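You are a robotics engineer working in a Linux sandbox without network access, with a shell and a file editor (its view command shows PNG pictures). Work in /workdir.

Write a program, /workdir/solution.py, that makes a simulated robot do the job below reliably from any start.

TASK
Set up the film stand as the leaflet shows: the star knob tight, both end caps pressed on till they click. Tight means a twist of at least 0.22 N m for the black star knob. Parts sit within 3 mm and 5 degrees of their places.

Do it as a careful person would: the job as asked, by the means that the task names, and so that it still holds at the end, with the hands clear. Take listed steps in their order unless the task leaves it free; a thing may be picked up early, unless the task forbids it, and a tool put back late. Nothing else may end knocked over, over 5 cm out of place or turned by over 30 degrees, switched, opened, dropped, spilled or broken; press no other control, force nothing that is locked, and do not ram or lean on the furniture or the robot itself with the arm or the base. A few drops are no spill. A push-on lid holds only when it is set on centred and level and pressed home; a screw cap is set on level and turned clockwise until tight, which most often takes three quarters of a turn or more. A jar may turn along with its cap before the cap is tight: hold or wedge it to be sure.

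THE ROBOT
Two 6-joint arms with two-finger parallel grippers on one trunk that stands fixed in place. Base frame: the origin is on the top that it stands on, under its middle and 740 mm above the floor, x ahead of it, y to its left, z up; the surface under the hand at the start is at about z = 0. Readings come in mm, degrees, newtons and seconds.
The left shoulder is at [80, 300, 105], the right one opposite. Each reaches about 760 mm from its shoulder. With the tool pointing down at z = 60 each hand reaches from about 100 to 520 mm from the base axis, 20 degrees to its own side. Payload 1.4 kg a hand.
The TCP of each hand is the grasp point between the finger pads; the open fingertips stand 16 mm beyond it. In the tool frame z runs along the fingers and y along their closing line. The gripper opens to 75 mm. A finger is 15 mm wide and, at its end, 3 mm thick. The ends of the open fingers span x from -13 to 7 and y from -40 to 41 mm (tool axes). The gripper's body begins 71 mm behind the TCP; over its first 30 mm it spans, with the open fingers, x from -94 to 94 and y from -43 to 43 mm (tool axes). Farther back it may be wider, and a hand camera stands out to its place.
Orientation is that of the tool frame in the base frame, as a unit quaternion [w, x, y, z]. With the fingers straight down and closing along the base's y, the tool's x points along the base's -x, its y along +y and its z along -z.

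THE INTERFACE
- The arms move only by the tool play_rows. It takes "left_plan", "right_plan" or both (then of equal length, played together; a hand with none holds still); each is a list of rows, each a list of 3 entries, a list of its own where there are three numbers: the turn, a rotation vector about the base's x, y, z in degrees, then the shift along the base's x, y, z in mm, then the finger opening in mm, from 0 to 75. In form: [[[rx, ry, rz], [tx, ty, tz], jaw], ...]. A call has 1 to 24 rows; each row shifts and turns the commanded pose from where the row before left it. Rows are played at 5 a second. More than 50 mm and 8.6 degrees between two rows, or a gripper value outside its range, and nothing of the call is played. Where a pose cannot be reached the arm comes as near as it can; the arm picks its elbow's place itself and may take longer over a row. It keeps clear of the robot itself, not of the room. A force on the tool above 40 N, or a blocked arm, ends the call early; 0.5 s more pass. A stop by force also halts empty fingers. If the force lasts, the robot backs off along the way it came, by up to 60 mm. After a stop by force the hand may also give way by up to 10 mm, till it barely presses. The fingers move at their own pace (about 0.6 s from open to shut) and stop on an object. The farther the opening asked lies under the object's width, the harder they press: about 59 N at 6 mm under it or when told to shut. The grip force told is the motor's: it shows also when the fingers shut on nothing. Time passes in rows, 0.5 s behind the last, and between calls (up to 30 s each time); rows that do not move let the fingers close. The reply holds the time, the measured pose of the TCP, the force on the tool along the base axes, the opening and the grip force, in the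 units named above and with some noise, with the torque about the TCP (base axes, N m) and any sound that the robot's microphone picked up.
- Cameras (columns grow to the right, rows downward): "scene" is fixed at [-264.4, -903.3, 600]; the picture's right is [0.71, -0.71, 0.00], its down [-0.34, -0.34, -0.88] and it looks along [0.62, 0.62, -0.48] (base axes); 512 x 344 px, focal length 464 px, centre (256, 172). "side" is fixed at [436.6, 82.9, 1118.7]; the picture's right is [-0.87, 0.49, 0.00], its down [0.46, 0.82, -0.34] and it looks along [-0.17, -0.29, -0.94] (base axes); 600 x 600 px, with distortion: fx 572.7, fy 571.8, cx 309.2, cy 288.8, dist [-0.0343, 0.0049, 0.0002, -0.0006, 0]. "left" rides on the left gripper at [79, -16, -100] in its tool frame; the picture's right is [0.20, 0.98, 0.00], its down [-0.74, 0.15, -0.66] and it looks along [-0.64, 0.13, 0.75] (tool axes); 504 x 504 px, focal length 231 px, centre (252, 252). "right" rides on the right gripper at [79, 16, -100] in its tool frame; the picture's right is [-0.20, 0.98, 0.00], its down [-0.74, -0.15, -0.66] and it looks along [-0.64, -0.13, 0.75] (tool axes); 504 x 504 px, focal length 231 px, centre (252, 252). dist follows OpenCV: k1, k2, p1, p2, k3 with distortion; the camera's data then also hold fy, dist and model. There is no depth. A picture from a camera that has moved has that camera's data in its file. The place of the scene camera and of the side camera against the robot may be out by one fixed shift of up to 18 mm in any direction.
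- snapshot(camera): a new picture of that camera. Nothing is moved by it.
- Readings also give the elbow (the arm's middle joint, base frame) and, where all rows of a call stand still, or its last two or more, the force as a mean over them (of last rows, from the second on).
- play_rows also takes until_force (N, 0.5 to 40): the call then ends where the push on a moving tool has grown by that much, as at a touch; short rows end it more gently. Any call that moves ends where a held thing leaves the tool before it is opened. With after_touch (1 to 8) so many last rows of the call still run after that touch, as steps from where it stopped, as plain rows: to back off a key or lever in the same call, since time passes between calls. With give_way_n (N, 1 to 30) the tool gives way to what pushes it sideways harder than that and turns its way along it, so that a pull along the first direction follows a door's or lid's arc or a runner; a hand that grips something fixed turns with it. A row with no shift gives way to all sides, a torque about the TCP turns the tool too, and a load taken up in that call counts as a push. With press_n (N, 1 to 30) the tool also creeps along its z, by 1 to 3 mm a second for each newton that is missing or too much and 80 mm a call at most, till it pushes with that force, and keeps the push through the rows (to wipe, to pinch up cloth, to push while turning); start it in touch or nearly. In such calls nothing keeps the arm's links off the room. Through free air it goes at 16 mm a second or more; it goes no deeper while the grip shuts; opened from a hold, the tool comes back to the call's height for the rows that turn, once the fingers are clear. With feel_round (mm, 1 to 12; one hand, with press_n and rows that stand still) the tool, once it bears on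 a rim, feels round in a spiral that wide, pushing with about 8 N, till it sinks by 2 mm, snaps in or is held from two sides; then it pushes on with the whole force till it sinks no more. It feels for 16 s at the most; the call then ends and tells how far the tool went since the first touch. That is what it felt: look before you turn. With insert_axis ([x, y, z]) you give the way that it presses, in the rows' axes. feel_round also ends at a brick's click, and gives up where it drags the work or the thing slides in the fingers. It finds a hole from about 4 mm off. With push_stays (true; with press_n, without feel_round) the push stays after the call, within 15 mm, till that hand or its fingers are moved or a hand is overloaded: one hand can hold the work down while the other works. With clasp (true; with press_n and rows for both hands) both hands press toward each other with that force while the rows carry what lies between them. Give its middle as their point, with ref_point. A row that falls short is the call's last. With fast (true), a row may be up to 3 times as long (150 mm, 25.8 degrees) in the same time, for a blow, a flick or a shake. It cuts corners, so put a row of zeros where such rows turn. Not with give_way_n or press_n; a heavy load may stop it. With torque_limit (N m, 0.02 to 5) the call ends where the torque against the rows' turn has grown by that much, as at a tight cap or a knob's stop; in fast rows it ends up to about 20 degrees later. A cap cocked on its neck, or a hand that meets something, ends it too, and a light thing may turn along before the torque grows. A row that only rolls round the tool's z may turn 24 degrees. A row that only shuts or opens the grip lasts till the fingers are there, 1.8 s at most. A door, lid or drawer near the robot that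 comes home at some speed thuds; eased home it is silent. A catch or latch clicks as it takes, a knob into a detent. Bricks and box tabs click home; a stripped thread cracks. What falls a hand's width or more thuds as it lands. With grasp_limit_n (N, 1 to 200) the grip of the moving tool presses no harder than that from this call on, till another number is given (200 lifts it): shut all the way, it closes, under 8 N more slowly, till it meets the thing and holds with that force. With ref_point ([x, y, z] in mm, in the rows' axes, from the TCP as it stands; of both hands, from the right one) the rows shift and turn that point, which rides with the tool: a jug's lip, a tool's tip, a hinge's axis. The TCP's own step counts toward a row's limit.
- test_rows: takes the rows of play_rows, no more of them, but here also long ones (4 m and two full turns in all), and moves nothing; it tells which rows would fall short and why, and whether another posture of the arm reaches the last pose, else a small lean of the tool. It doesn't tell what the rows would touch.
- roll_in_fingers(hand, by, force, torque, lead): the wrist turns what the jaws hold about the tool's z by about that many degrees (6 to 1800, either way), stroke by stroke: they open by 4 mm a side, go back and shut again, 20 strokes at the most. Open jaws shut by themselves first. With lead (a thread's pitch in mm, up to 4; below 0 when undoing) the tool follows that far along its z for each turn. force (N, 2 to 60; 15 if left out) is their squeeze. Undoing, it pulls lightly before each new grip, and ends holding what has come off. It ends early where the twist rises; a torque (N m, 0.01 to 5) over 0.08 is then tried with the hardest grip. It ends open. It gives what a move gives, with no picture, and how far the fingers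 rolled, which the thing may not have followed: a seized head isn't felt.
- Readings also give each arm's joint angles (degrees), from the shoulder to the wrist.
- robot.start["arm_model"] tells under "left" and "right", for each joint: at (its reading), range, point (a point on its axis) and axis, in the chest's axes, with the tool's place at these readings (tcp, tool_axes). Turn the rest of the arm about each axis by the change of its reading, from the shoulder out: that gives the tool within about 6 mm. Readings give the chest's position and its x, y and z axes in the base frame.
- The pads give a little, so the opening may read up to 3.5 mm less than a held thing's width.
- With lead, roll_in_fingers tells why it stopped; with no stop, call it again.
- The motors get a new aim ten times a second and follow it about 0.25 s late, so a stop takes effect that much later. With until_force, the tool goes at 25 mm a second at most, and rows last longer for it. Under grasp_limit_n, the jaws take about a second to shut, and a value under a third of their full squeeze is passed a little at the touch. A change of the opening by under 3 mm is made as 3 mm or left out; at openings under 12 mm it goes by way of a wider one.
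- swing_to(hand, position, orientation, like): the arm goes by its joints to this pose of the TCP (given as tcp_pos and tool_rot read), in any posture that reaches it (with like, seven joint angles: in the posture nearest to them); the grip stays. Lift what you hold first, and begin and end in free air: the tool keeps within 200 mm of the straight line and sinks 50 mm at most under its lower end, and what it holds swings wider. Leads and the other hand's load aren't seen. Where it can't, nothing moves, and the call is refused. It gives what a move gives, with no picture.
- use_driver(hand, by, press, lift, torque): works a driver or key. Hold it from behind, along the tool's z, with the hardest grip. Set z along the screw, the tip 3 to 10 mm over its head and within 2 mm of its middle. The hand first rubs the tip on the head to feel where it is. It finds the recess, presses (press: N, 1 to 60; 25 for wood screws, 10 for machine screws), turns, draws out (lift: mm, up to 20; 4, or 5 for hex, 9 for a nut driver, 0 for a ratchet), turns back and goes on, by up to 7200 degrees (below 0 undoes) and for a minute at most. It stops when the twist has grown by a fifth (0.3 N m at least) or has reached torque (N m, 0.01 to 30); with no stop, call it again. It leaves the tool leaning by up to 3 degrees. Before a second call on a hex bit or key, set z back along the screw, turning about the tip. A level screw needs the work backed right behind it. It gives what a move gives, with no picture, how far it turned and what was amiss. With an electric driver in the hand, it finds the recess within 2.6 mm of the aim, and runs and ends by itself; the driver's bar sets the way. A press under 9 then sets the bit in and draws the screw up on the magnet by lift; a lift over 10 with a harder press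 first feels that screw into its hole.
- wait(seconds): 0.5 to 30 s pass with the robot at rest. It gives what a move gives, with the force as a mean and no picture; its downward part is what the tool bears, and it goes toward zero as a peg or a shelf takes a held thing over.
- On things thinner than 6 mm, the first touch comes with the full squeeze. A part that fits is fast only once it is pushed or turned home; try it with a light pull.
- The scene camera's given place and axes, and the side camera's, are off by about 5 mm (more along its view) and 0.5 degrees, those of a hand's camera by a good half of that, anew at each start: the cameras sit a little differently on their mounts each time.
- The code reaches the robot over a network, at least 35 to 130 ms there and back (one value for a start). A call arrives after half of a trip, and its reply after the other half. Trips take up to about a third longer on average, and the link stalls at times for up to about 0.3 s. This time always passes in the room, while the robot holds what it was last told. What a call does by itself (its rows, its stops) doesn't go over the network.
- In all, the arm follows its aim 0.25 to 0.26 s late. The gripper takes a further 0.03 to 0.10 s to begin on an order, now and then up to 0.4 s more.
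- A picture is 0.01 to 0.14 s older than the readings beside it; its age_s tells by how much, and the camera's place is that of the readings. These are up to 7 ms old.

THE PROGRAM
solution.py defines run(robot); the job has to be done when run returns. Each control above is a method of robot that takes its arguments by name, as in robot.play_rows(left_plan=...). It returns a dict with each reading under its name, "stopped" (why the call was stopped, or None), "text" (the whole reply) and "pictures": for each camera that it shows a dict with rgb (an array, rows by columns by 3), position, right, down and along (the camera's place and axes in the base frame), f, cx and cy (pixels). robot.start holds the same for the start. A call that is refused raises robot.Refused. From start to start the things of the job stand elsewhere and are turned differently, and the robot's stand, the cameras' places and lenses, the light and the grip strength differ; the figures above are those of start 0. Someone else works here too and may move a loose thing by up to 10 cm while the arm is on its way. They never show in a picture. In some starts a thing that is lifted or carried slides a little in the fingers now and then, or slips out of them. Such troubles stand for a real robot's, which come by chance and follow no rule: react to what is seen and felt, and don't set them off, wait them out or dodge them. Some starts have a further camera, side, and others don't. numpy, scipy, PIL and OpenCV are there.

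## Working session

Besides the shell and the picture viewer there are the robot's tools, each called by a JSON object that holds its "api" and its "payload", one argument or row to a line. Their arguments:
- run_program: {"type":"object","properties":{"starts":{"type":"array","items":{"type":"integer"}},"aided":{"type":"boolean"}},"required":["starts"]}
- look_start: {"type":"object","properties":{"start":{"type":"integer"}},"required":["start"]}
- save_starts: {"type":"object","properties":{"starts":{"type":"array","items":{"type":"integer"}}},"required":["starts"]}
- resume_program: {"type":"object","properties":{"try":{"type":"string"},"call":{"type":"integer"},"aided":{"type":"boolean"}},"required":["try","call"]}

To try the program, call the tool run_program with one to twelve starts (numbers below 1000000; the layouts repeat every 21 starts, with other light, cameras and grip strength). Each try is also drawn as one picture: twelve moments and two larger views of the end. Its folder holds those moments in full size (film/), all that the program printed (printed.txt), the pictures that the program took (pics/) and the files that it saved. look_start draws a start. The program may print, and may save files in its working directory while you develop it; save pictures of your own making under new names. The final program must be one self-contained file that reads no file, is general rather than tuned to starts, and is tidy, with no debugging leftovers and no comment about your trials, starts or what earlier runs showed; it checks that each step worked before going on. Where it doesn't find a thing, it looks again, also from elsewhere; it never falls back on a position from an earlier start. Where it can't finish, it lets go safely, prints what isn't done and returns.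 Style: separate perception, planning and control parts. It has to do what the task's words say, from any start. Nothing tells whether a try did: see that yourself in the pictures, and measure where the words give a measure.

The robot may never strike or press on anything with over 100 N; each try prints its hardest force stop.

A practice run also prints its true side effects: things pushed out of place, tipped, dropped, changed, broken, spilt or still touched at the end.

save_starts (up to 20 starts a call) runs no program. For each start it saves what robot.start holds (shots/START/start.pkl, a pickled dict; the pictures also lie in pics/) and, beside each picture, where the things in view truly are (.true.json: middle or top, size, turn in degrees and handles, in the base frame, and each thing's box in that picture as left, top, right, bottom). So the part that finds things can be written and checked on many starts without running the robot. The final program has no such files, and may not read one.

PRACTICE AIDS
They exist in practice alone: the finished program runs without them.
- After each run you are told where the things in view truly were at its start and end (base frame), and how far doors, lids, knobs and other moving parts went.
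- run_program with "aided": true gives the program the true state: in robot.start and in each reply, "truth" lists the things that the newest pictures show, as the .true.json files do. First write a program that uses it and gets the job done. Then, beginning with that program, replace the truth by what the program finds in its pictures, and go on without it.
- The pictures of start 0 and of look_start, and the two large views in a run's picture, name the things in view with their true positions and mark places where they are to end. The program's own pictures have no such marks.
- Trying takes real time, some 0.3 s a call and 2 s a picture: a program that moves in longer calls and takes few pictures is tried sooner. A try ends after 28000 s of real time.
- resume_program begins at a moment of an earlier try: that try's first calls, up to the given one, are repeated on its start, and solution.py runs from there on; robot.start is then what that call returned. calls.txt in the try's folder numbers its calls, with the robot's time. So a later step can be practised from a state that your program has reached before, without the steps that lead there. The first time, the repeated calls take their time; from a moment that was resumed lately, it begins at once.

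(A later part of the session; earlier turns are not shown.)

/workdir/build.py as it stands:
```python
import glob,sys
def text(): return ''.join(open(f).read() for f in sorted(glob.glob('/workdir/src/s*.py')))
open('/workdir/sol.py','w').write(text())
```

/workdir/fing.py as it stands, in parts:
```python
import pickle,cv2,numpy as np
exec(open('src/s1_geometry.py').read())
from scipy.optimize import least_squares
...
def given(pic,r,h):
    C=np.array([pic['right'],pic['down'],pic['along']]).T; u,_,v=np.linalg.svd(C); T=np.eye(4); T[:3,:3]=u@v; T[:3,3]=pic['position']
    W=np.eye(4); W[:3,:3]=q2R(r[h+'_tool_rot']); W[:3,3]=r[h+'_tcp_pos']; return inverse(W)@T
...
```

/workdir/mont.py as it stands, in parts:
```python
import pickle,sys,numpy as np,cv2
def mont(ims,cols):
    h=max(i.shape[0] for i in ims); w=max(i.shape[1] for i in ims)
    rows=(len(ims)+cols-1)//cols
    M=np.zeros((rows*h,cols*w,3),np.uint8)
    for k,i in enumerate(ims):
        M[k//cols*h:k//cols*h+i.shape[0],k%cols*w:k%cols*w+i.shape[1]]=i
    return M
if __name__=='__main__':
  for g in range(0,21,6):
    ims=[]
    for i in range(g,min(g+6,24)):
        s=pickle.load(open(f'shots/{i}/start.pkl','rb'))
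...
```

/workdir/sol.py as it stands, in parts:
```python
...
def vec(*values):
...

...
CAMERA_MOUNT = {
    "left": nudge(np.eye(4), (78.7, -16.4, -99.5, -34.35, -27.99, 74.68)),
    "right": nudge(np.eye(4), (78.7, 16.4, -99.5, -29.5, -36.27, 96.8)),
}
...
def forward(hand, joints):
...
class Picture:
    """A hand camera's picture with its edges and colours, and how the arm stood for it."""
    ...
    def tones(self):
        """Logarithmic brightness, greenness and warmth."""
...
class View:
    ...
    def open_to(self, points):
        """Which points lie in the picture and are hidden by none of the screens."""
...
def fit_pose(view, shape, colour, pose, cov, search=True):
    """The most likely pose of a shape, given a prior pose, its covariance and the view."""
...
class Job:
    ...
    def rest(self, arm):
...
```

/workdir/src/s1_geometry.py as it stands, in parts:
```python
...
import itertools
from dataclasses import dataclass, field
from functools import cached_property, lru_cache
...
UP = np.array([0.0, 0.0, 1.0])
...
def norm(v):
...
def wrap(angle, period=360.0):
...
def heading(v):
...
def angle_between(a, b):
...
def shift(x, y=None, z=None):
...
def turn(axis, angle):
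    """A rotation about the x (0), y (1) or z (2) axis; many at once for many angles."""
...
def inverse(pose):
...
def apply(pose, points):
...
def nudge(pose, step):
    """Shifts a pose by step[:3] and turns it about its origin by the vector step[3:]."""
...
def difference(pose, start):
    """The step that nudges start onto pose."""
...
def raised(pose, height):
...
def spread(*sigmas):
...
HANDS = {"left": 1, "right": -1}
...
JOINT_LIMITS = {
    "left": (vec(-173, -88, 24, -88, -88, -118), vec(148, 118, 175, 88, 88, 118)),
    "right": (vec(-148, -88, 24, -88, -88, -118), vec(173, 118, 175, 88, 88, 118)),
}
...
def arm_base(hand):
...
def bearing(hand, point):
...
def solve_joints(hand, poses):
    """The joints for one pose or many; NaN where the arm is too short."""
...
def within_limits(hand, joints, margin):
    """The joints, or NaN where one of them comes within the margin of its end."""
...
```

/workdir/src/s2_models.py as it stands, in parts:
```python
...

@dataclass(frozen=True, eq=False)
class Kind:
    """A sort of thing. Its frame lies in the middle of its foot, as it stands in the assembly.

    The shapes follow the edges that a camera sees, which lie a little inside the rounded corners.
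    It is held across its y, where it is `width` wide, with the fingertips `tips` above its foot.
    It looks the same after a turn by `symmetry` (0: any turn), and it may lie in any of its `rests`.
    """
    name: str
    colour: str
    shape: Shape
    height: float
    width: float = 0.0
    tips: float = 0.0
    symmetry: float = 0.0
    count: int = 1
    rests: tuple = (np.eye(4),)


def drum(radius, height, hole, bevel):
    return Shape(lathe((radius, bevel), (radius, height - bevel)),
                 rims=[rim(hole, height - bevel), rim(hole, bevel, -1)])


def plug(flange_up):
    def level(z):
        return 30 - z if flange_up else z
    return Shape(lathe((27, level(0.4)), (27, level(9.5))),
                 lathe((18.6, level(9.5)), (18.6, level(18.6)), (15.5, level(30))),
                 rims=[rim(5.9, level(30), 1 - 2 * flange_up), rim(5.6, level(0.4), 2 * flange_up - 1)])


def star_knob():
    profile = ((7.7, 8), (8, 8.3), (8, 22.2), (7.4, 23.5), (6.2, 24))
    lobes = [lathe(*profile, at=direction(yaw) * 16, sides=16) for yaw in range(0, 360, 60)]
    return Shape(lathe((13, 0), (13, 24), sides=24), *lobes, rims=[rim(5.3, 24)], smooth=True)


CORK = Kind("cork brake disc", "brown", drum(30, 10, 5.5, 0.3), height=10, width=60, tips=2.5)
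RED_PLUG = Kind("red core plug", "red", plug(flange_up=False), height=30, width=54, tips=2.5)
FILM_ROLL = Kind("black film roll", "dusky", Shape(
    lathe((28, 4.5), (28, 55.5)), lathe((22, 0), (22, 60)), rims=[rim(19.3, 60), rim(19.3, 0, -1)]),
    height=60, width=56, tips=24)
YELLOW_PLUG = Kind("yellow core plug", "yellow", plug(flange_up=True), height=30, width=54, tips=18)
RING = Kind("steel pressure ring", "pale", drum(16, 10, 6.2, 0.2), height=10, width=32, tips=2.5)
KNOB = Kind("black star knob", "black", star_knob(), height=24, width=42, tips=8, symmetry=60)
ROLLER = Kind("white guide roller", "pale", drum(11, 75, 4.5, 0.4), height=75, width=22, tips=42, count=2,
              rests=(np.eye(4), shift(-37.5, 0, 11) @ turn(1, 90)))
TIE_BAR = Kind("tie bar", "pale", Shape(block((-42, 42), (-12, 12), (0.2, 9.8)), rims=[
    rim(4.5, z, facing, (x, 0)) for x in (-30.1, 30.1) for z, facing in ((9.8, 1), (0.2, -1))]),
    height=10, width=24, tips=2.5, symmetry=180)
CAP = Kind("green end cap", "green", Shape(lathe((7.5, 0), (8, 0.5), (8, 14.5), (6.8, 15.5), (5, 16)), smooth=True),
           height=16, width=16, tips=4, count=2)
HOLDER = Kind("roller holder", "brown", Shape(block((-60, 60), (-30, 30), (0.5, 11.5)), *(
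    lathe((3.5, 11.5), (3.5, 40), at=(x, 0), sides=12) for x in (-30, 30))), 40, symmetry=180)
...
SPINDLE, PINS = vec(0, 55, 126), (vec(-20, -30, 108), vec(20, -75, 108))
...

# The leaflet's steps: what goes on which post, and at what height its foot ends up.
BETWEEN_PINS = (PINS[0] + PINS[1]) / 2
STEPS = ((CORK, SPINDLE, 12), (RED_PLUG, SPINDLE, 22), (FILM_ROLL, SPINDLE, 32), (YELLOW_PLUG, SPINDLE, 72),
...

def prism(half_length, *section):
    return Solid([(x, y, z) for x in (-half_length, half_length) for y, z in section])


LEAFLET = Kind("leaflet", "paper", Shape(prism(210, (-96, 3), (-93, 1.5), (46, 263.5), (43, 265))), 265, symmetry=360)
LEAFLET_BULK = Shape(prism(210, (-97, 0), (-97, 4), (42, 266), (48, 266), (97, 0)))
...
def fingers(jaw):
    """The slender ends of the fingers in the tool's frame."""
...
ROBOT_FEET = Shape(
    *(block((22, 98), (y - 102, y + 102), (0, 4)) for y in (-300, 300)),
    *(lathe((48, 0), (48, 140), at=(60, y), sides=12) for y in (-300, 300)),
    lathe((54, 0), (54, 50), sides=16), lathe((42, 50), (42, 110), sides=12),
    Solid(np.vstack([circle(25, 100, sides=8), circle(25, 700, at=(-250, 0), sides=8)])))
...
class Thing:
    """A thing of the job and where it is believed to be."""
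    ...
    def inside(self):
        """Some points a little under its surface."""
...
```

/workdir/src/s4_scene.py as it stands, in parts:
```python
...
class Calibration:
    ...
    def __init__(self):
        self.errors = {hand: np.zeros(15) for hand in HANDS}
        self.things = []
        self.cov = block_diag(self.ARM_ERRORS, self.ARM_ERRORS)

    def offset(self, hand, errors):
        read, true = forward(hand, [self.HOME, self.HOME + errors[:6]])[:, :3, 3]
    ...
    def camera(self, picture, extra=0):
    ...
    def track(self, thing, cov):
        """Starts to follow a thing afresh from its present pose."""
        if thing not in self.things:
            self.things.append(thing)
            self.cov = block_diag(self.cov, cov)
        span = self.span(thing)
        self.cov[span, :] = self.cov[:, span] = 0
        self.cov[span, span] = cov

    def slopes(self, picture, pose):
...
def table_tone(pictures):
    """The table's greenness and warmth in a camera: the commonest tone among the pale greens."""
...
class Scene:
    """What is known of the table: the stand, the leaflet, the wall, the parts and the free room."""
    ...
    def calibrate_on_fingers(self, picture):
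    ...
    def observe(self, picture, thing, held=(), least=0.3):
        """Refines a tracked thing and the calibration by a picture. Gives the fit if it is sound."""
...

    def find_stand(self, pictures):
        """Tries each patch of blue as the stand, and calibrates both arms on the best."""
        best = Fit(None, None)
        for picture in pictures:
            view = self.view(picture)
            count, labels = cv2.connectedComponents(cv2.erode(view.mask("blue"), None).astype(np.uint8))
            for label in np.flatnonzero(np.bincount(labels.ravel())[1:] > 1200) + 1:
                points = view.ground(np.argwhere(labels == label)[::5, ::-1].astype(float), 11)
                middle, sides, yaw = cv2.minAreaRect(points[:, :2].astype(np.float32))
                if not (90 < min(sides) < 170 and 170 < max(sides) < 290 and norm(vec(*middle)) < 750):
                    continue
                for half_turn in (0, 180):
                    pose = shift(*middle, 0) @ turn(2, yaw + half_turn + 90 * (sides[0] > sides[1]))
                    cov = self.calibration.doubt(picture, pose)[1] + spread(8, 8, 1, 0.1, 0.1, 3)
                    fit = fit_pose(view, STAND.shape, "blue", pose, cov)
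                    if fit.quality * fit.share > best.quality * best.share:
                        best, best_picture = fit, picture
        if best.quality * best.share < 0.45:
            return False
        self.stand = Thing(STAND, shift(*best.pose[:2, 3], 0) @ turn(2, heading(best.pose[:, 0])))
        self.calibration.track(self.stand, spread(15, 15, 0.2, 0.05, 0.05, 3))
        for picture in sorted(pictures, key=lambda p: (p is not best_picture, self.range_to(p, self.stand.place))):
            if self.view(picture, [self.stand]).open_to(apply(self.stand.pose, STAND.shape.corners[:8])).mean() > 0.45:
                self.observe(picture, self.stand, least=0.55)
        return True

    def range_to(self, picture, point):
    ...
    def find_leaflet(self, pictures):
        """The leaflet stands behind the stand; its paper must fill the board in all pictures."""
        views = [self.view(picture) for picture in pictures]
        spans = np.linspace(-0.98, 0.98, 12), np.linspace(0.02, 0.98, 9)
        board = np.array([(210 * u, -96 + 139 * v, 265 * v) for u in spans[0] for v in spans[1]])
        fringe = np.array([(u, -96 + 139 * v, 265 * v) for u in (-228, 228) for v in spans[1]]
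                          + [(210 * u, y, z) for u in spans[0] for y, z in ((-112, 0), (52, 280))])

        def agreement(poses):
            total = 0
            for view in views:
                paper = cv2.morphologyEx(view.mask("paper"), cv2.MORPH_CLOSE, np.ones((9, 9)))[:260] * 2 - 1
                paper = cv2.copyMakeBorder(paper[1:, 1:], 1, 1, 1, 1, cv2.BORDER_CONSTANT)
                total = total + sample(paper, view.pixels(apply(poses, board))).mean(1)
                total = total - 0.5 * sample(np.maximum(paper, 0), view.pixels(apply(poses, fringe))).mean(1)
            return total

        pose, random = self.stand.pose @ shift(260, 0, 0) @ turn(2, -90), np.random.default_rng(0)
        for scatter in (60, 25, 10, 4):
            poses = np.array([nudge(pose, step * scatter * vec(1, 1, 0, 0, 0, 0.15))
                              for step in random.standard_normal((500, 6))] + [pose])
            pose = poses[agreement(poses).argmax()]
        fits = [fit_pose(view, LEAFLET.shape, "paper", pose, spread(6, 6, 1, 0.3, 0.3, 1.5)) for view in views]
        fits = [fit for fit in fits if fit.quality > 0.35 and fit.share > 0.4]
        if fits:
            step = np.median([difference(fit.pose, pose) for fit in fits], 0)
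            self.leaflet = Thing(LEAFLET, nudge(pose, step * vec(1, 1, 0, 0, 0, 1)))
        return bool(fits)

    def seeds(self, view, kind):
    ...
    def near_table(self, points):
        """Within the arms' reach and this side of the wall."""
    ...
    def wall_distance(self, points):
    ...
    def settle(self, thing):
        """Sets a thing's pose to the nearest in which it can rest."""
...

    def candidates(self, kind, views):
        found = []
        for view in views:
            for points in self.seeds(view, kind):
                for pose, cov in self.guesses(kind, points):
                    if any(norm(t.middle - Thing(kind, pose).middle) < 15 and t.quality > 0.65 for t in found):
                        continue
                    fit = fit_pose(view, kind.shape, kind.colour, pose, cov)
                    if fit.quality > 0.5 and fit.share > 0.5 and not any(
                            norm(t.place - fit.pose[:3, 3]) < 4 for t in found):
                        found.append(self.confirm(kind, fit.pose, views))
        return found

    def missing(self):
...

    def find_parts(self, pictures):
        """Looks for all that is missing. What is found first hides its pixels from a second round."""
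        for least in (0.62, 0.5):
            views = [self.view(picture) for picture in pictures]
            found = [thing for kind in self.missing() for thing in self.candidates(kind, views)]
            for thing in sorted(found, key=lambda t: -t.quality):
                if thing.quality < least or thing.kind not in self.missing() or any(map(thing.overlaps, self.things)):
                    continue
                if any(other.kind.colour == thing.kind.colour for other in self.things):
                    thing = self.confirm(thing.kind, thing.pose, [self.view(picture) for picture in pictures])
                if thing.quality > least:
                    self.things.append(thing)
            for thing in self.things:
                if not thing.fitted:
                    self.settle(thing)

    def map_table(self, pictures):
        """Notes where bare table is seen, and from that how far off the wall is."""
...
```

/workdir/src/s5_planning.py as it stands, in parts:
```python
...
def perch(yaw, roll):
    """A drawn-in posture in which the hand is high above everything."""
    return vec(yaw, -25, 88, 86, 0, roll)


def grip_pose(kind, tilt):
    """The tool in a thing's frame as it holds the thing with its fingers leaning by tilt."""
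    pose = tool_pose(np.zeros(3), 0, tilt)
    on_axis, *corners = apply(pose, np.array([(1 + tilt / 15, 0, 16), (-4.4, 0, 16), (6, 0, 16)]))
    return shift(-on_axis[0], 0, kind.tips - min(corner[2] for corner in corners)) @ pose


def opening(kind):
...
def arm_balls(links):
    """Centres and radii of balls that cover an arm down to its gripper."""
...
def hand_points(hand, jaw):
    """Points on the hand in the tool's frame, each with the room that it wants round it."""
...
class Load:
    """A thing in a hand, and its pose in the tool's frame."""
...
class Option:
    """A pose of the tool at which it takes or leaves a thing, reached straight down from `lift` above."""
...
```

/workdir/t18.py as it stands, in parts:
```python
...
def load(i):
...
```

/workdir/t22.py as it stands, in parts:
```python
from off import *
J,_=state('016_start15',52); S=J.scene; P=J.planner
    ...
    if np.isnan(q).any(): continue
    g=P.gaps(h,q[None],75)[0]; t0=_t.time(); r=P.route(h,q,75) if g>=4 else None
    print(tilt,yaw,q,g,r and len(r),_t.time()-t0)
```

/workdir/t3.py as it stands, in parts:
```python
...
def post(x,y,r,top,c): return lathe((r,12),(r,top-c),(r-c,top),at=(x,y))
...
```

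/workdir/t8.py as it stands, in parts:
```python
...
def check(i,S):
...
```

```bash
cd /workdir; sed -i 's/_t.time()/time.time()/g; s/^from off import \*/from off import *\nimport time/' t22.py; python -W ignore t22.py | tail -16
```

```text
white guide roller [ 92.01 -51.15   0.  ]
steel pressure ring [643.92 421.52   0.  ]
black star knob [ 317.35 -191.49    0.  ]
roller holder [238.39 -74.89   0.  ]
black film roll [587.04 315.31   0.  ]
[364.21 124.54  -0.01] -44.69464705582773 [553.77 -39.89  -0.26] 592.3888853633047
left steel pressure ring [ 17.81  48.8   64.32  27.32 -24.51 -27.4 ]
right black star knob [ 21.17   0.31 114.05  53.47   0.69   1.28]
25 0 [ 2.43 44.69 58.89 50.82 -0.81 -0.94] 9.497609309999234 None 0.8759799003601074
25 45 [-0.4  51.81 45.41 64.81 17.43 44.08] 9.484618527619215 None 0.8782608509063721
44 0 [ 2.42 27.49 95.84 12.07 -0.79 -0.95] 9.51424372036331 None 0.9921560287475586
44 -30 [  8.37  31.51  88.48  21.37 -24.86 -28.48] 9.501256605716566 None 0.9714367389678955
25 0 [ 2.43 44.69 58.89 50.82 -0.81 -0.94] 9.497609309999234 None 1.7937231063842773
25 45 [-0.4  51.81 45.41 64.81 17.43 44.08] 9.484618527619215 None 2.008039951324463
44 0 [ 2.42 27.49 95.84 12.07 -0.79 -0.95] 9.51424372036331 None 1.685457468032837
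44 -30 [  8.37  31.51  88.48  21.37 -24.86 -28.48] 9.501256605716566 None 1.7072618007659912
```

```bash
cd /workdir; cp -r src src_v1; cat > t23.py <<'E'
from dev import *
for q in ((-25,88,86),(-5,70,86),(0,80,75),(15,55,86),(20,60,70),(35,40,80),(30,45,70)):
    T=forward('left',vec(0,*q,0,90)); print(q,T[:3,3]-(60,300,0),np.degrees(np.arccos(-T[2,2])),(T@CAMERA_MOUNT['left'])[:3,3]-(60,300,0))
E
python t23.py; cat t18.py
```

```text
(-25, 88, 86) [223.3  -44.   302.89] 30.999999999999993 [ 186.11 -122.7   396.63]
(-5, 70, 86) [310.23 -44.   315.66] 28.999999999999996 [ 276.33 -122.7   410.63]
(0, 80, 75) [352.46 -44.   252.76] 25.000000000000004 [ 325.27 -122.7   349.86]
(15, 55, 86) [395.81 -44.   280.56] 24.000000000000004 [ 370.32 -122.7   378.13]
(20, 60, 70) [461.35 -44.   246.52] 29.99999999999998 [ 425.81 -122.7   340.89]
(35, 40, 80) [494.14 -44.   224.75] 25.000000000000004 [ 466.96 -122.7   321.85]
(30, 45, 70) [511.01 -44.   258.07] 35.0 [ 467.37 -122.7   348.99]
from dev import *
KN={k.name:k for k in LOOSE_KINDS}
class A: pass
def load(i):
    e,st,lf,wall,bare,th=pickle.load(open(f'view/S{i}.pkl','rb')); S=Scene(); S.calibration.errors=e; S.stand=Thing(STAND,st); S.leaflet=Thing(LEAFLET,lf); S.wall=wall; S.bare=bare
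    S.cells=np.stack(np.meshgrid(np.arange(-150, 950, 5.0), np.arange(-900, 900, 5.0), [0.0],indexing="ij"), -1)[:, :, 0]
    S.things=[Thing(KN[n],p) for n,p in th]
    for t in S.things: t.pose=raised(t.pose,S.floor_height(t)-t.bottom+t.kind.shape.corners[:,2].min()*t.upright)
    arms={}
    for h in HANDS: a=A(); a.hand=h; a.joints=perch(0,0); arms[h]=a
    return S,Planner(S,arms)
def seat(S,k,post,z):
    return Seat(S.stand.pose@shift(*post[:2],z)@turn(2,heading(PINS[1]-PINS[0])),post[2]-z+6,{CORK:50,RED_PLUG:40,FILM_ROLL:10,YELLOW_PLUG:10,ROLLER:10}.get(k,0),120 if k is KNOB else 0)
if __name__=='__main__':
  for i in map(int,sys.argv[1:]):
    S,P=load(i); o=''; t0=time.time()
    for k,post,z in STEPS:
        se=seat(S,k,post,z); T=[t for t in S.things if t.kind is k and not t.fitted]
        if not T: o+=' none'; continue
        t=T[0]; w=P.transfer(t,se) if t.upright else None; nm=k.name.split()[-1][:4]
        if not w:
            w,stop=P.parking(t,se); o+=f' {nm}>'+(f'{w.hand[0]}{w.tilt}:{w.cost:.0f}' if w else 'FAIL'); nm=''
            if w: t.pose=stop.pose; w=P.transfer(t,se)
        if w: o+=f'{" "*bool(nm)}{nm or ">"}:{w.hand[0]}{w.tilt}:{w.cost:.0f}'+(f'd{se.rise-w.place.lift:.0f}' if se.rise>w.place.lift else '')
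        t.pose=se.pose; t.fitted=True
    print(i,o,f'{time.time()-t0:.0f}s',flush=True)
```

```bash
cd /workdir; python - <<'E'
import json,glob
d=json.load(open(glob.glob('shots/0/pics/*side.true.json')[0]))
for t in (d if isinstance(d,list) else d.get('things',d)): print(t['name'],t['size'],t.get('foot_top_z'),{k:v for k,v in t.items() if k not in('name','size','foot_top_z','centre','yaw','tilt','box')})
E
```

```text
cork brake disc [60.0, 60.0, 10.0] [0.0, 10.0] {}
red core plug [54.0, 54.0, 30.0] [0.0, 30.0] {}
black film roll [56.0, 56.0, 60.0] [0.0, 60.0] {}
yellow core plug [54.0, 54.0, 30.0] [0.0, 30.0] {}
steel pressure ring [32.0, 32.0, 10.0] [0.0, 10.0] {}
white guide roller [22.0, 22.0, 75.0] [0.0, 75.0] {}
white guide roller [22.0, 22.0, 75.0] [0.0, 75.0] {}
tie bar [84.0, 24.0, 10.0] [0.0, 10.0] {}
black star knob [48.0, 42.0, 24.0] [0.0, 24.0] {}
green end cap [16.0, 16.0, 16.0] [0.0, 16.0] {}
green end cap [16.0, 16.0, 16.0] [0.0, 16.0] {}
roller holder [120.0, 60.0, 40.0] [0.0, 40.0] {}
leaflet [420.0, 193.0, 265.0] [0.0, 265.0] {}
```

View /workdir/runs/025_start0/film.png

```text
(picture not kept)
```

```bash
cd /workdir; python - <<'E'
s=open('src/s2_models.py').read()
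a=s.index("\n# The leaflet's steps"); b=s.index("def prism(")
s=s[:a]+'''@dataclass(frozen=True, eq=False)
class Step:
    """A step of the leaflet: what goes over which post, the height at which its foot ends up,
    and how far it may slide down by itself where the gripper has no room to follow."""
    kind: Kind
    post: np.ndarray
    height: float
    slide: float = 0.0

    @property
    def depth(self):
        return self.post[2] - self.height

    @property
    def pose(self):
        """The part's place in the stand's frame."""
        return shift(*self.post[:2], self.height) @ turn(2, heading(PINS[1] - PINS[0]))


STEPS = (
    Step(CORK, SPINDLE, 12, slide=60), Step(RED_PLUG, SPINDLE, 22, slide=50), Step(FILM_ROLL, SPINDLE, 32, slide=10),
    Step(YELLOW_PLUG, SPINDLE, 72, slide=10), Step(RING, SPINDLE, 102), Step(KNOB, SPINDLE, 112),
    Step(ROLLER, PINS[0], 12, slide=20), Step(ROLLER, PINS[1], 12, slide=20),
    Step(TIE_BAR, (PINS[0] + PINS[1]) / 2, 87), Step(CAP, PINS[0], 98), Step(CAP, PINS[1], 98))


'''+s[b:]
open('src/s2_models.py','w').write(s)

s=open('src/s4_scene.py').read()
s=s.replace('''        """Starts to follow a thing afresh from its present pose."""
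        if thing not in self.things:
            self.things.append(thing)
            self.cov = block_diag(self.cov, cov)
        span = self.span(thing)
        self.cov[span, :] = self.cov[:, span] = 0
        self.cov[span, span] = cov
''','''        """Starts to follow a thing from its present pose: the stand for good, a part in place of the last."""
        self.things = self.things[:1] + [thing]
        size = self.span(thing).start
        self.cov = block_diag(self.cov[:size, :size], cov)
''')
s=s.replace('''        self.things = []

    def view(''','''        self.things = []
        self.traces = []

    def view(''')
s=s.replace('''    def find_stand(self''','''    def check(self, picture, thing, cov):
        """Fits a thing near its believed pose; None if too little of it can be seen."""
        view = self.view(picture, without=[thing])
        fit = fit_pose(view, thing.kind.shape, thing.kind.colour, thing.pose,
                       cov + self.calibration.doubt(picture, thing.pose)[1])
        return fit if fit.count >= 20 and fit.share > 0.3 else None

    def review(self, picture, but=None):
        """Corrects the places of the loose things near the camera, and forgets those that are gone."""
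        for thing in [t for t in self.things if not t.fitted and t is not but]:
            if self.range_to(picture, thing.middle) > 330:
                continue
            fit = self.check(picture, thing, spread(3, 3, 0.3, 0.1, 0.1, 3 if thing.shows_yaw else 0.1))
            if fit and fit.share > 0.7 and fit.quality > 0.55:
                thing.pose = fit.pose
                self.settle(thing)
            elif fit and fit.share > 0.7 and fit.tint < 0.12:
                self.lose(thing, thing.place)

    def lose(self, thing, where):
        """Notes that a thing's place is no longer known, and where to look for it first."""
        self.things = [other for other in self.things if other is not thing]
        self.traces.append(where)

    def see_load(self, picture, kind, pose):
        """Finds a held thing near its believed pose in the tool, or farther off if it has slid."""
        view, tool = self.view(picture), self.calibration.tool(picture.hand, picture.joints)
        axes = block_diag(tool[:3, :3], tool[:3, :3])
        doubt = self.calibration.doubt(picture, tool @ pose, in_hand=True)[1]
        firm, slid = (fit_pose(view, kind.shape, kind.colour, tool @ pose, axes @ play @ axes.T + doubt)
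                      for play in (spread(1.5, 0.3, 1.5, 0.4, 1.5, 0.4), spread(6, 0.5, 6, 1, 8, 1)))
        fit = slid if slid.quality > firm.quality + 0.1 else firm
        return fit if fit.quality > 0.3 else None

    def sight(self, picture, points, without=()):
        """How well a picture shows each point, from 0 to 1."""
        view = self.view(picture, without)
        return view.open_to(points) * np.minimum(1, (280 / norm(points - view.camera[:3, 3])) ** 2)

    def find_stand(self''')
s=s.replace('''        if fits:
            step = np.median([difference(fit.pose, pose) for fit in fits], 0)
            self.leaflet = Thing(LEAFLET, nudge(pose, step * vec(1, 1, 0, 0, 0, 1)))
        return bool(fits)
''','''        step = np.median([difference(fit.pose, pose) for fit in fits] or np.zeros((1, 6)), 0)
        self.leaflet = Thing(LEAFLET, nudge(pose, step * vec(1, 1, 0, 0, 0, 1)))
''')
s=s.replace('''        for least in (0.62, 0.5):
            views =''','''        for least in (0.62, 0.5)[:2 * bool(self.missing())]:
            views =''')
open('src/s4_scene.py','w').write(s)

s=open('src/s5_planning.py').read()
a=s.index("@dataclass\nclass Seat")
s=s[:a]+'''@dataclass
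class Seat:
    """Where a thing is to go: from `rise` above, let go at most `slide` above, with room to turn by `twist`."""
    pose: np.ndarray
    rise: float = 30.0
    slide: float = 0.0
    twist: float = 0.0
    most_tilt: float = 90.0


@dataclass
class Transfer:
    cost: float
    hand: str
    thing: Thing
    seat: Seat
    pick: Option
    place: Option


def cheapest(ways):
    return min(filter(None, ways), key=lambda way: way.cost, default=None)


class Planner:
    """Plans for one arm at a time, while the other is at rest."""

    TILTS = (0, 8, 16, 24, 32, 40, 46)
    STANDING_UP_TILT = 58
    PICK_LIFT = 50
    LEAST_GAP, FREE_GAP, TRAVEL_HEIGHT = 2.5, 14.0, 85.0

    def __init__(self, scene):
        self.scene, self.calibration = scene, scene.calibration

    # ---------------------------------------------------------------- room round the arm

    def obstacles(self, without):
        scene = self.scene
        shapes = [(ROBOT_FEET, np.eye(4)), (LEAFLET_BULK, scene.leaflet.pose)]
        shapes += [(t.kind.shape, t.pose) for t in [scene.stand] + scene.things if t not in without]
        return [(solid, pose) for shape, pose in shapes for solid in shape.solids]

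    def gaps(self, hand, joints, jaw, load=None, without=(), close=False):
        """The room round the arm in each posture. Close work may come right down to what lies under it."""
        links = self.calibration.links(hand, joints)
        local, wanted = hand_points(hand, round(jaw))
        if load:
            skin = apply(load.pose, load.thing.kind.shape.skin(6))
            local, wanted = np.vstack([local, skin]), np.r_[wanted, np.ones(len(skin))]
        centres, radii = arm_balls(links)
        points = np.concatenate([apply(links[3], local), centres[:, 4:]], 1).astype(np.float32)
        wanted = np.r_[wanted, radii[4:] + 5]
        lowest = (points[..., 2] - wanted).min(1)
        gaps = np.where(close & (lowest > 1), 50.0, lowest)
        gaps = np.minimum(gaps, (self.scene.wall_distance(points) - wanted - 10).min(1))
        low, high = points.min(1) - 90, points.max(1) + 90
        for solid, pose in self.obstacles(without):
            corners = apply(pose, solid.corners)
            first, last = corners.min(0), corners.max(0)
            rows = np.flatnonzero(np.all((high > first) & (low < last), 1) & ~(close & (lowest > last[2] + 1)))
            beyond = np.maximum(first - points[rows], points[rows] - last).max(-1) - wanted
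            row, column = np.nonzero(beyond < 25)
            distance = solid.distance(apply(inverse(pose), points[rows[row], column])) - wanted[column]
            np.minimum.at(gaps, rows[row], np.maximum(distance, beyond[row, column]))
        own = norm(points[:, :len(local), None] - centres[:, None, :4]) - radii[:4]
        return np.minimum(np.minimum(gaps, own.min((1, 2)) - 5), self.gaps_to_other_arm(hand, points, wanted))

    def gaps_to_other_arm(self, hand, points, wanted):
        links = self.calibration.links(next(other for other in HANDS if other != hand), REST)
        centres, radii = arm_balls(links)
        centres = np.vstack([centres, apply(links[3], np.array([(-35, 0, -50), (79, 0, -100)]))])
        step = np.r_[0:points.shape[1] - 11:12, points.shape[1] - 11:points.shape[1]]
        return (norm(points[:, step, None] - centres) - wanted[step, None] - np.r_[radii, 90, 45] - 25).min((1, 2))

    def route(self, hand, start, goal, jaw, load=None):
        """Postures that lead the arm to the goal through free air, high above the table if it can be; or None."""
        ends = np.array([start, goal])
        end_gaps, end_places = self.gaps(hand, ends, jaw, load), forward(hand, ends)[:, :3, 3]
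        height = self.TRAVEL_HEIGHT + 16 + (load.thing.kind.tips if load else 0)
        random = np.random.default_rng(0)

        def free(a, b, climb):
            line = np.linspace(a, b, int(np.abs(b - a).max() / 2.5) + 2)
            offsets = forward(hand, line)[:, None, :3, 3] - end_places
            floor = np.minimum(height, (end_places[:, 2] + climb * norm(offsets[..., :2])).min(1) - 4)
            if climb and np.any(offsets[:, 0, 2] + end_places[0, 2] < floor):
                return False
            wanted = np.minimum(self.FREE_GAP, (end_gaps - 1.5 + 0.15 * np.maximum(norm(offsets) - 40, 0)).min(1))
            return np.all(self.gaps(hand, line, jaw, load) >= wanted)

        def exits(joints, climb, scatter):
            tool = self.calibration.tool(hand, joints)
            ways = [[joints]] + [[joints, self.calibration.joints(hand, raised(tool, up))] for up in (35, 80)]
            ways = [way for way in ways if np.isfinite(way).all()]
            for way, share in itertools.product(list(ways), (0.3, 0.6, 1.0)):
                high = way[-1] + share * (perch(joints[0], joints[5]) - way[-1])
                ways.append(way + [within_limits(hand, high + scatter * random.normal(0, (12, 9, 12, 15, 9, 25)), 1)])
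            return [way for way in ways if np.isfinite(way).all() and all(
                free(a, b, climb) for a, b in zip(way, way[1:]))]

        if free(start, goal, 0.6):
            return [goal]
        for climb, scatter in ((0.6, 0), (0, 0), (0, 1), (0, 1), (0, 2)):
            pairs = itertools.product(exits(start, climb, scatter), exits(goal, climb, scatter))
            for out, back in sorted(pairs, key=lambda p: np.abs(np.diff(p[0] + p[1][::-1], axis=0)).max(1).sum())[:40]:
                if free(out[-1], back[-1], climb):
                    return out[1:] + back[::-1]
        return None

    # ---------------------------------------------------------------- grips

    def rate(self, hand, poses, heights, jaw, without):
        """The cost of working at each of the tool's poses, raised by each height; infinite where it can't be."""
        joints = self.calibration.joints(hand, np.array([raised(poses, height) for height in heights]))
        reached = np.isfinite(joints).all(-1) & np.isfinite(joints[-1]).all(-1)
        costs = np.full(reached.shape, np.inf)
        if reached.any():
            joints = joints[reached]
            gaps = self.gaps(hand, joints, jaw, without=without, close=True)
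            low, high = JOINT_LIMITS[hand]
            strain = np.maximum(0, 1 - np.minimum(joints - low, high - joints) / 10).sum(1)
            cost = 16 / np.clip(gaps, 1, 16) + strain + np.abs(joints[:, 4]) / 60 + np.abs(joints[:, 5]) / 200
            costs[reached] = np.where(gaps > self.LEAST_GAP, cost, np.inf)
        return costs

    def rate_picks(self, hand, thing, poses, without=()):
        return self.rate(hand, poses, (0, 14, 30, self.PICK_LIFT), opening(thing.kind), (thing, *without)).max(0)

    def pick(self, hand, thing, hold, without=()):
        """The best way to take a thing so that the tool has the pose `hold` in its frame, or None."""
        kind = thing.kind
        ends = [thing.pose] + [thing.pose @ shift(0, 0, kind.height) @ turn(0, 180)] * (not thing.upright)
        poses = np.concatenate([end @ turn(2, np.arange(0, 360, kind.symmetry or 15)) for end in ends]) @ hold
        poses = poses[(np.abs(poses[:, 2, 1]) < 0.1) & (poses[:, 2, 2] < -0.4)]
        costs = self.rate_picks(hand, thing, poses, without)
        return Option(costs.min(), poses[costs.argmin()], self.PICK_LIFT) if np.isfinite(costs).any() else None

    def place(self, hand, thing, hold, seat, without=()):
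        """The best way to bring a held thing to its seat, or None."""
        kind = thing.kind
        poses = seat.pose @ turn(2, np.arange(0, 360, 180 if kind is TIE_BAR else 15)) @ hold
        drops = np.arange(0, seat.slide + 1, 5.0)
        heights = np.r_[drops, np.linspace(drops[-1], seat.rise + 2, 5)[1:]]
        costs = self.rate(hand, poses, heights, opening(kind), (thing, *without))
        turns = [np.roll(costs, step, 1) for step in range(round(seat.twist / 15) + 1)]
        costs[:-1] = np.max(turns, 0)[:-1]
        costs = np.maximum.accumulate(costs[::-1])[::-1][:len(drops)] + drops[:, None] / 8
        if not np.isfinite(costs).any():
            return None
        drop, best = np.unravel_index(costs.argmin(), costs.shape)
        return Option(costs[drop, best], raised(poses[best], drops[drop]), seat.rise - drops[drop])

    def transfer(self, thing, seat, without=()):
        """The best way for one hand to take a thing to its seat, or None."""
        ways = []
        for hand, tilt in itertools.product(HANDS, self.TILTS if thing.upright else [self.STANDING_UP_TILT]):
            hold = grip_pose(thing.kind, tilt)
            pick = tilt <= seat.most_tilt and self.pick(hand, thing, hold, without)
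            place = pick and self.place(hand, thing, hold, seat, without)
            if place:
                ways.append(Transfer(pick.cost + place.cost + ((tilt - 8) / 14) ** 2, hand, thing, seat, pick, place))
        return cheapest(ways)

    # ---------------------------------------------------------------- detours

    def free_seats(self, thing, hands):
        """Bare places amid the things and the robot's feet, those first that are roomy and handy for the hands."""
        scene = self.scene
        cells = scene.cells[::4, ::4][ndimage.binary_erosion(scene.bare, iterations=3)[::4, ::4]]
        obstacles = self.obstacles([thing])
        known = np.vstack([apply(pose, solid.corners) for solid, pose in obstacles])
        planes = ConvexHull(known[known[:, 2] < 15, :2]).equations
        cells = cells[(cells[:, :2] @ planes[:, :2].T + planes[:, 2]).max(1) < -40]
        room = np.min([solid.distance(apply(inverse(pose), cells + 5 * UP)) for solid, pose in obstacles], 0)
        room -= thing.kind.shape.radius
        costs = 100 / np.clip(room, 1, 100) + sum(
            ((norm(cells - arm_base(hand) * (1, 1, 0)) - 370) / 110) ** 2 for hand in hands)
        costs[(room < 20) | (norm(cells - thing.place) < 60)] = np.inf
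        while np.isfinite(costs).any():
            cell = cells[costs.argmin()]
            costs[norm(cells - cell) < 50] = np.inf
            between = np.mean([bearing(hand, cell) for hand in hands])
            for yaw in (between, between + 90)[:1 + (thing.kind is TIE_BAR)]:
                yield Seat(shift(cell) @ turn(2, yaw))

    def parking(self, thing, seat=None, without=()):
        """A transfer to a free place on the table, from which the thing can go on to its seat if one is given."""
        hands = [nearest_hand(thing.place), nearest_hand((seat or thing).pose[:3, 3])]
        ways = []
        for stop in itertools.islice(self.free_seats(thing, hands), 16):
            first = self.transfer(thing, stop, without)
            second = first and seat and self.transfer(Thing(thing.kind, stop.pose), seat, (thing, *without))
            if second or (first and not seat):
                ways.append(replace(first, cost=first.cost + (second.cost if second else 0)))
            if len(ways) == 3:
                break
        return cheapest(ways)

    def next_transfer(self, things, seat):
        """What to do next to get one of the things to the seat: take it there, park it, or clear its way."""
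        def best(without=()):
            direct = cheapest(self.transfer(thing, seat, without) for thing in things)
            return direct or cheapest(self.parking(thing, seat, without) for thing in things)

        def nearness(other):
            return min(norm(other.place - point) for point in [seat.pose[:3, 3]] + [thing.place for thing in things])

        way = best()
        others = [t for t in self.scene.things if not t.fitted and t.kind is not HOLDER and t not in things]
        for other in sorted(others, key=nearness)[:3]:
            way = way or (best([other]) and self.parking(other))
        return way

    def set_aside(self, hand, load):
        """A free seat for a held thing and the way to it, or None."""
        for stop in itertools.islice(self.free_seats(load.thing, [hand]), 16):
            place = self.place(hand, load.thing, inverse(load.pose), stop)
            if place:
                return stop, place
        return None

    # ---------------------------------------------------------------- looking

    def lookouts(self, hand):
        """Postures high above the table from which to look for things."""
        postures = np.array([(yaw, *stretch, 0, roll) for yaw in range(-90, 91, 18) for roll in (-108, -60, 60, 108)
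                             for stretch in ((-25, 88, 86), (0, 80, 75), (20, 60, 70))], float)
        return postures[self.gaps(hand, postures, 75) > 20]

    def best_views(self, pictures, points, weights, without=()):
        """Orders pictures not yet taken by how much they would show of the weighted points."""
        def rough(picture):
            local = apply(inverse(self.calibration.camera(picture)), points)
            pixels = picture.pixels(local)
            return (picture.inside(pixels, 20) & (pixels[:, 1] < 270)) @ (weights / np.maximum(norm(local), 280) ** 2)

        return sorted(sorted(pictures, key=rough)[-12:], key=lambda p: -self.scene.sight(p, points, without) @ weights)
'''
s=s.replace('''    return vec(yaw, -25, 88, 86, 0, roll)
''','''    return vec(yaw, -25, 88, 86, 0, roll)


REST = perch(0, 0)


def nearest_hand(point):
    return min(HANDS, key=lambda hand: norm(arm_base(hand) - point))
''')
open('src/s5_planning.py','w').write(s)
s=open('src/s1_geometry.py').read()
s=s.replace("import dataclass, field","import dataclass, field, replace")
open('src/s1_geometry.py','w').write(s)
E
cat > src/s6_control.py <<'E'


# ======================================================================================
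# Control: moving one arm
# ======================================================================================

class Setback(Exception):
    """A step did not go as planned; it may be tried again after a fresh look."""


class Slip(Setback):
    """A held thing has left the fingers."""


def pose_of(position, rotation):
    pose = shift(vec(*position))
    pose[:3, :3] = rotation.as_matrix()
    return pose


def camera_of(data):
    return pose_of(data["position"], Rotation.from_matrix(np.array([data["right"], data["down"], data["along"]]).T))


class Arm:
    """Moves one arm. All moves start from the readings, so that what the joints give is made up."""

    def __init__(self, robot, hand, calibration):
        self.robot, self.hand, self.calibration = robot, hand, calibration
        self.load, self.clicked = None, False
        self.read(robot.start)
        self.jaw, self.lens = self.width, robot.start["pictures"][hand]
        self.mount = inverse(self.reading) @ camera_of(self.lens)

    def read(self, reply):
        w, x, y, z = reply[f"{self.hand}_tool_rot"]
        self.reading = pose_of(reply[f"{self.hand}_tcp_pos"], Rotation.from_quat([x, y, z, w]))
        self.joints = solve_joints(self.hand, self.reading)
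        self.width, self.twist = reply[f"{self.hand}_gripper_width"], reply[f"{self.hand}_moment"][2]
        self.clicked |= any(sound in reply["text"] for sound in ("snap", "click"))
        self.stopped = reply.get("stopped")

    @property
    def tool(self):
        return self.calibration.tool(self.hand, self.joints)

    def picture(self, reply=None):
        data = (reply or self.robot.snapshot(camera=self.hand))["pictures"][self.hand]
        return Picture(self.hand, data, solve_joints(self.hand, camera_of(data) @ inverse(self.mount)), self.width)

    def blank_picture(self, joints):
        """Stands in for the picture that the camera would take in another posture."""
        return Picture(self.hand, self.lens, joints, self.width)

    def send(self, rows, **options):
        try:
            self.read(self.robot.play_rows(**{f"{self.hand}_plan": rows}, **options))
        except self.robot.Refused as refusal:
            raise Setback(f"a move of the {self.hand} arm was refused ({refusal})") from refusal

    def play(self, poses, rest=1, **options):
        """Plays rows through poses as the readings give them. Tells whether nothing stopped it."""
        rows, still = [], [[0, 0, 0], [0, 0, 0], float(min(self.jaw, 75))]
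        for before, after in zip([self.reading] + poses, poses):
            step = difference(after, before)
            parts = int(max(norm(step[:3]) / 49, norm(step[3:]) / 8.5)) + 1
            rows += [[(step[3:] / parts).tolist(), (step[:3] / parts).tolist(), still[2]]] * parts
        rows += [still] * rest
        for first in range(0, len(rows), 24):
            self.send(rows[first:first + 24], **options)
            stopped = self.stopped
            if self.load and self.width < self.load.thing.kind.width - 5:
                self.send([still] * 3)
                if self.width < 5:
                    raise Slip(f"the {self.load.thing.kind.name} slipped out of the fingers")
            if stopped:
                return False
        return True

    def follow(self, postures):
        """Goes through free air from posture to posture, more slowly with a load."""
        poses, stride = [], 28.0 if self.load else 42.0
        for a, b in zip([self.joints] + postures, postures):
            line = forward(self.hand, np.linspace(a, b, 60))
            steps = np.abs([difference(after, before) for before, after in zip(line, line[1:])])
            length = np.r_[0, np.cumsum(np.maximum(norm(steps[:, :3]) / stride, norm(steps[:, 3:]) / 8))]
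            shares = np.interp(np.linspace(0, length[-1], int(length[-1]) + 2), length, np.linspace(0, 1, 60))
            poses += list(forward(self.hand, a + np.r_[shares[1:], 1][:, None] * (b - a)))
        if not self.play(poses, rest=0):
            raise Setback(f"the {self.hand} arm was stopped on its way")
        if norm(self.reading[:3, 3] - poses[-1][:3, 3]) > 15:
            raise Setback(f"the {self.hand} arm fell short")

    def reaches(self, pose):
        return np.isfinite(self.calibration.joints(self.hand, pose, margin=-1.0)).all()

    def as_read(self, pose):
        if not self.reaches(pose):
            raise Setback(f"a pose is out of the {self.hand} arm's reach")
        return forward(self.hand, self.calibration.joints(self.hand, pose, margin=-1.0))

    def glide(self, pose, stride=15.0, **options):
        """Moves the tool straight to a true pose. Tells whether nothing stopped it."""
        step = difference(self.as_read(pose), self.reading)
        count = int(max(norm(step[:3]) / stride, norm(step[3:]) / 6)) + 1
        return self.play([nudge(self.reading, step * k / count) for k in range(1, count + 1)], **options)

    def rise(self, height, **options):
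        """Lifts the tool straight up by that much, or by as much of it as the arm can."""
        heights = [up for up in np.linspace(0, height, 21) if self.reaches(raised(self.tool, up))]
        return bool(heights) and self.glide(raised(self.tool, heights[-1]), **options)

    def trace(self, poses, **options):
        """Moves the tool through true poses. Tells whether nothing stopped it."""
        return self.play([self.as_read(pose) for pose in poses], **options)

    def press(self, force, **options):
        self.play([], rest=8, press_n=force, insert_axis=[0, 0, -1], **options)

    def grip(self, jaw):
        self.jaw = jaw
        self.play([], rest=2)
E
cat > src/s7_task.py <<'E'


# ======================================================================================
# The task
# ======================================================================================

class Job:
    HOVER = 11
    STROKE, THREAD_LEAD, THREAD_START, TIGHT = 120, 1.5, 8, 0.45

    def __init__(self, robot):
        self.robot, self.scene = robot, Scene()
        self.calibration, self.planner = self.scene.calibration, Planner(self.scene)
        self.arms = {hand: Arm(robot, hand, self.calibration) for hand in HANDS}

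    # ---------------------------------------------------------------- moving

    def go(self, arm, posture):
        """Takes an arm through free air to a posture, once the other one is at rest."""
        for other in self.arms.values():
            if other is not arm and np.abs(other.joints - REST).max() > 4:
                self.travel(other, REST)
        self.travel(arm, posture)

    def travel(self, arm, posture):
        route = self.planner.route(arm.hand, arm.joints, posture, arm.jaw, arm.load)
        if not route:
            raise Setback(f"the {arm.hand} arm has no free way")
        arm.follow(route)

    def go_above(self, arm, option):
        self.go(arm, self.calibration.joints(arm.hand, raised(option.pose, option.lift), margin=-1.0))

    # ---------------------------------------------------------------- looking round

    def draw_in(self, arm, picture):
        """Takes a hand from its start up to its perch, clear of the stand's posts and the leaflet."""
        red, green, blue = np.moveaxis(picture.rgb[:200].astype(float), -1, 0)
        if ((blue > 1.55 * red) & (blue > 1.15 * green)).mean() > 0.1:
            arm.glide(raised(arm.tool, np.clip(153 - arm.tool[2, 3], 0, 35)))
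        else:
            arm.glide(shift(-50, 28 * HANDS[arm.hand], 0) @ arm.tool)
        arm.follow([perch(arm.joints[0], arm.joints[5])])
        arm.jaw = 10.0
        arm.follow([perch(0, HANDS[arm.hand] * 90)])

    def sweep(self, arm, stops):
        """Pictures from the perch; each stop is a yaw and a roll of the hand toward the other arm."""
        pictures, inward = [], -HANDS[arm.hand]
        for yaw, roll in stops:
            posture = perch(inward * yaw, inward * roll)
            if self.scene.wall is None:
                arm.follow([posture])
            elif self.planner.gaps(arm.hand, posture[None], arm.jaw) > 20:
                self.travel(arm, posture)
            else:
                continue
            pictures.append(arm.picture())
        return pictures

    def survey(self):
        """Looks over the table between the arms first, and outward once it is known where the wall is."""
        scene, pictures = self.scene, []
        first = {hand: arm.picture(self.robot.start) for hand, arm in self.arms.items()}
        for hand, arm in self.arms.items():
            self.draw_in(arm, first[hand])
        for hand, arm in self.arms.items():
            own = self.sweep(arm, ((0, -90), (25, -90), (50, -90), (75, -90), (60, 90), (35, 90), (10, 90)))
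            scene.tones[hand] = table_tone(own)
            scene.calibrate_on_fingers(first[hand])
            pictures += own
        if not scene.find_stand(pictures):
            for arm in self.arms.values():
                pictures += self.sweep(arm, ((45, 0), (20, 45), (20, -45), (0, -110), (0, 110), (0, 0)))
            if not scene.find_stand(pictures):
                raise Setback("the stand was not found")
        scene.find_leaflet(pictures)
        scene.map_table(pictures)
        for arm in self.arms.values():
            pictures += self.sweep(arm, ((-15, 90), (-40, 90), (-65, 90), (-25, -90)))
            self.travel(arm, REST)
        scene.map_table(pictures)
        scene.find_parts(pictures)
        self.search(pictures)

    def look_at(self, points, weights, without=()):
        """Takes the picture that shows most of the weighted points."""
        blanks = [arm.blank_picture(joints) for hand, arm in self.arms.items() for joints in self.planner.lookouts(hand)]
        for blank in self.planner.best_views(blanks, points, weights, without):
            arm = self.arms[blank.hand]
            if np.abs(arm.joints - blank.joints).max() > 4 and self.planner.route(
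                    arm.hand, arm.joints, blank.joints, arm.jaw):
                self.go(arm, blank.joints)
                return arm.picture()
        raise Setback("there is no place to look from")

    def search(self, pictures=(), most=12):
        """Looks for missing parts: first where they were lost, then where the table was seen least."""
        scene, pictures = self.scene, list(pictures)
        points = scene.cells[::6, ::6].reshape(-1, 3) + 10 * UP
        points = points[scene.near_table(points)]
        reach = np.min([norm(points - arm_base(hand)) for hand in HANDS], 0)
        weights = np.clip((720 - reach) / 100, 0, 1)
        weights *= 0.03 + sum(np.exp(-(norm((points - trace)[:, :2]) / 130) ** 2) for trace in scene.traces)
        for picture in pictures:
            weights *= 1 - 0.9 * scene.sight(picture, points)
        for _ in range(most):
            if set(scene.missing()) <= {HOLDER}:
                break
            pictures.append(self.look_at(points, weights))
            weights *= 1 - 0.9 * scene.sight(pictures[-1], points)
            scene.review(pictures[-1])
            scene.find_parts(pictures[-1:], pictures)
        scene.traces.clear()

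    def loose(self, kind):
        """The parts of a kind that are still to be fitted."""
        def known():
            return [thing for thing in self.scene.things if thing.kind is kind and not thing.fitted]

        if self.scene.traces or not known():
            self.search(most=16)
        if not known():
            raise Setback(f"the {kind.name} was not found")
        return known()

    # ---------------------------------------------------------------- taking and leaving

    def locate(self, arm, thing):
        """Finds a thing under the hand, and gives the picture."""
        picture = arm.picture()
        if not self.scene.observe(picture, thing):
            self.scene.lose(thing, thing.place)
            raise Setback(f"the {thing.kind.name} is not where it was")
        return picture

    def take(self, arm, thing, option):
        kind, hold = thing.kind, inverse(thing.pose) @ option.pose
        arm.jaw = opening(kind)
        self.go_above(arm, option)
        self.calibration.track(thing, spread(6, 6, 0.3, 0.1, 0.1, 4 if thing.shows_yaw else 0.1))
        self.scene.review(self.locate(arm, thing), but=thing)
        if self.scene.traces or np.isinf(self.planner.rate_picks(arm.hand, thing, (thing.pose @ hold)[None])):
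            raise Setback(f"things round the {kind.name} are not where they were")
        arm.glide(raised(thing.pose @ hold, 18))
        self.locate(arm, thing)
        arm.glide(thing.pose @ hold, stride=5, until_force=12)
        if norm(difference(arm.tool, thing.pose @ hold)[:3]) < 5:
            arm.grip(0.0)
        if abs(arm.width - kind.width) > 5:
            arm.grip(opening(kind))
            self.scene.lose(thing, thing.place)
            raise Setback(f"the fingers did not get the {kind.name}")
        pose = inverse(arm.tool) @ thing.pose
        arm.load, arm.clicked = Load(thing, shift(0, -apply(pose, UP * kind.tips)[1], 0) @ pose), False
        self.scene.things.remove(thing)
        arm.rise(option.lift)

    def find_load(self, arm, picture):
        """Updates how the held thing sits in the fingers, and gives its pose in the room."""
        fit = self.scene.see_load(picture, arm.load.thing.kind, arm.load.pose)
        if not fit:
            raise Setback(f"the {arm.load.thing.kind.name} can't be made out in the fingers")
        arm.load.pose = inverse(self.calibration.tool(arm.hand, picture.joints)) @ fit.pose
        return fit.pose

    def tool_for(self, arm, goal):
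        """The tool's pose that brings the held thing to a goal, turned no more than it has to be."""
        spin = heading((inverse(goal) @ arm.tool @ arm.load.pose)[:, 0])
        if arm.load.thing.kind is TIE_BAR:
            spin -= wrap(spin, 180)
        return goal @ turn(2, spin) @ inverse(arm.load.pose)

    def let_go(self, arm, pose, lift):
        thing, arm.load = arm.load.thing, None
        arm.grip(opening(thing.kind))
        thing.pose = pose
        self.scene.things.append(thing)
        arm.rise(lift)

    def set_down(self, arm, seat, option):
        """Stands the held thing on the table."""
        self.go_above(arm, option)
        self.find_load(arm, arm.picture())
        goal = self.tool_for(arm, seat.pose)
        arm.glide(raised(goal, 10), rest=0)
        arm.glide(raised(goal, -2), stride=4, until_force=8)
        pose = arm.tool @ arm.load.pose
        self.let_go(arm, shift(*pose[:2, 3], 0) @ turn(2, heading(pose[:, 0])), self.planner.PICK_LIFT)

    # ---------------------------------------------------------------- fitting

    def aim(self, arm, step):
        """Looks at the held thing and the stand together. Gives the tool's pose that seats the thing."""
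        picture = arm.picture()
        self.find_load(arm, picture)
        stand = self.scene.observe(picture, self.scene.stand, held=[(step.kind, arm.load.pose)])
        self.find_load(arm, picture)
        return self.tool_for(arm, (stand or self.scene.stand).pose @ step.pose)

    def sunk(self, arm, step, seated):
        """How far the held thing's foot is below the top of its post."""
        return step.depth + seated[2, 3] - arm.tool[2, 3]

    def find_post(self, arm, step):
        """Lowers the held thing onto its post. Gives the tool's pose that seats it.

        A touch on the post's top tells how far off the camera judged the thing's distance to be.
        If making up for that does not help, the hand feels round for the hole.
        """
        arm.glide(raised(self.aim(arm, step), step.depth + 7))
        seated = self.aim(arm, step)
        for attempt in range(3):
            for height in (4.5, 2.5):
                arm.glide(raised(seated, step.depth + height), rest=0)
            arm.glide(raised(seated, step.depth - 8), stride=2, until_force=8)
            if attempt == 2 and self.sunk(arm, step, seated) < 4.5:
                arm.press(5, feel_round=5)
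                seated = shift(*(arm.tool - seated)[:2, 3], 0) @ seated
            sunk = self.sunk(arm, step, seated)
            if self.start_thread(arm, seated) if step.kind is KNOB else sunk > 4.5:
                return seated
            ray = apply(arm.tool, arm.load.pose[:3, 3] - CAMERA_MOUNT[arm.hand][:3, 3]) - arm.tool[:3, 3]
            if attempt == 0:
                seated = shift(ray / ray[2] * -np.clip(sunk, -2.5, 2.5)) @ seated
            arm.glide(raised(seated, step.depth + 7), stride=5)
        raise Setback(f"the {step.kind.name} does not go on its post")

    def turned(self, pose, axis, angles):
        """A pose turned clockwise about an upright axis by each of the angles."""
        return list(shift(axis) @ turn(2, -np.asarray(angles, float)) @ shift(-axis) @ pose)

    def start_thread(self, arm, seated):
        """Turns the knob under a light push, then tries it with a light pull. Tells whether it holds."""
        start, axis = arm.tool, (arm.tool @ arm.load.pose)[:3, 3]
        arc = self.turned(start, axis, np.linspace(0, self.STROKE, 17))
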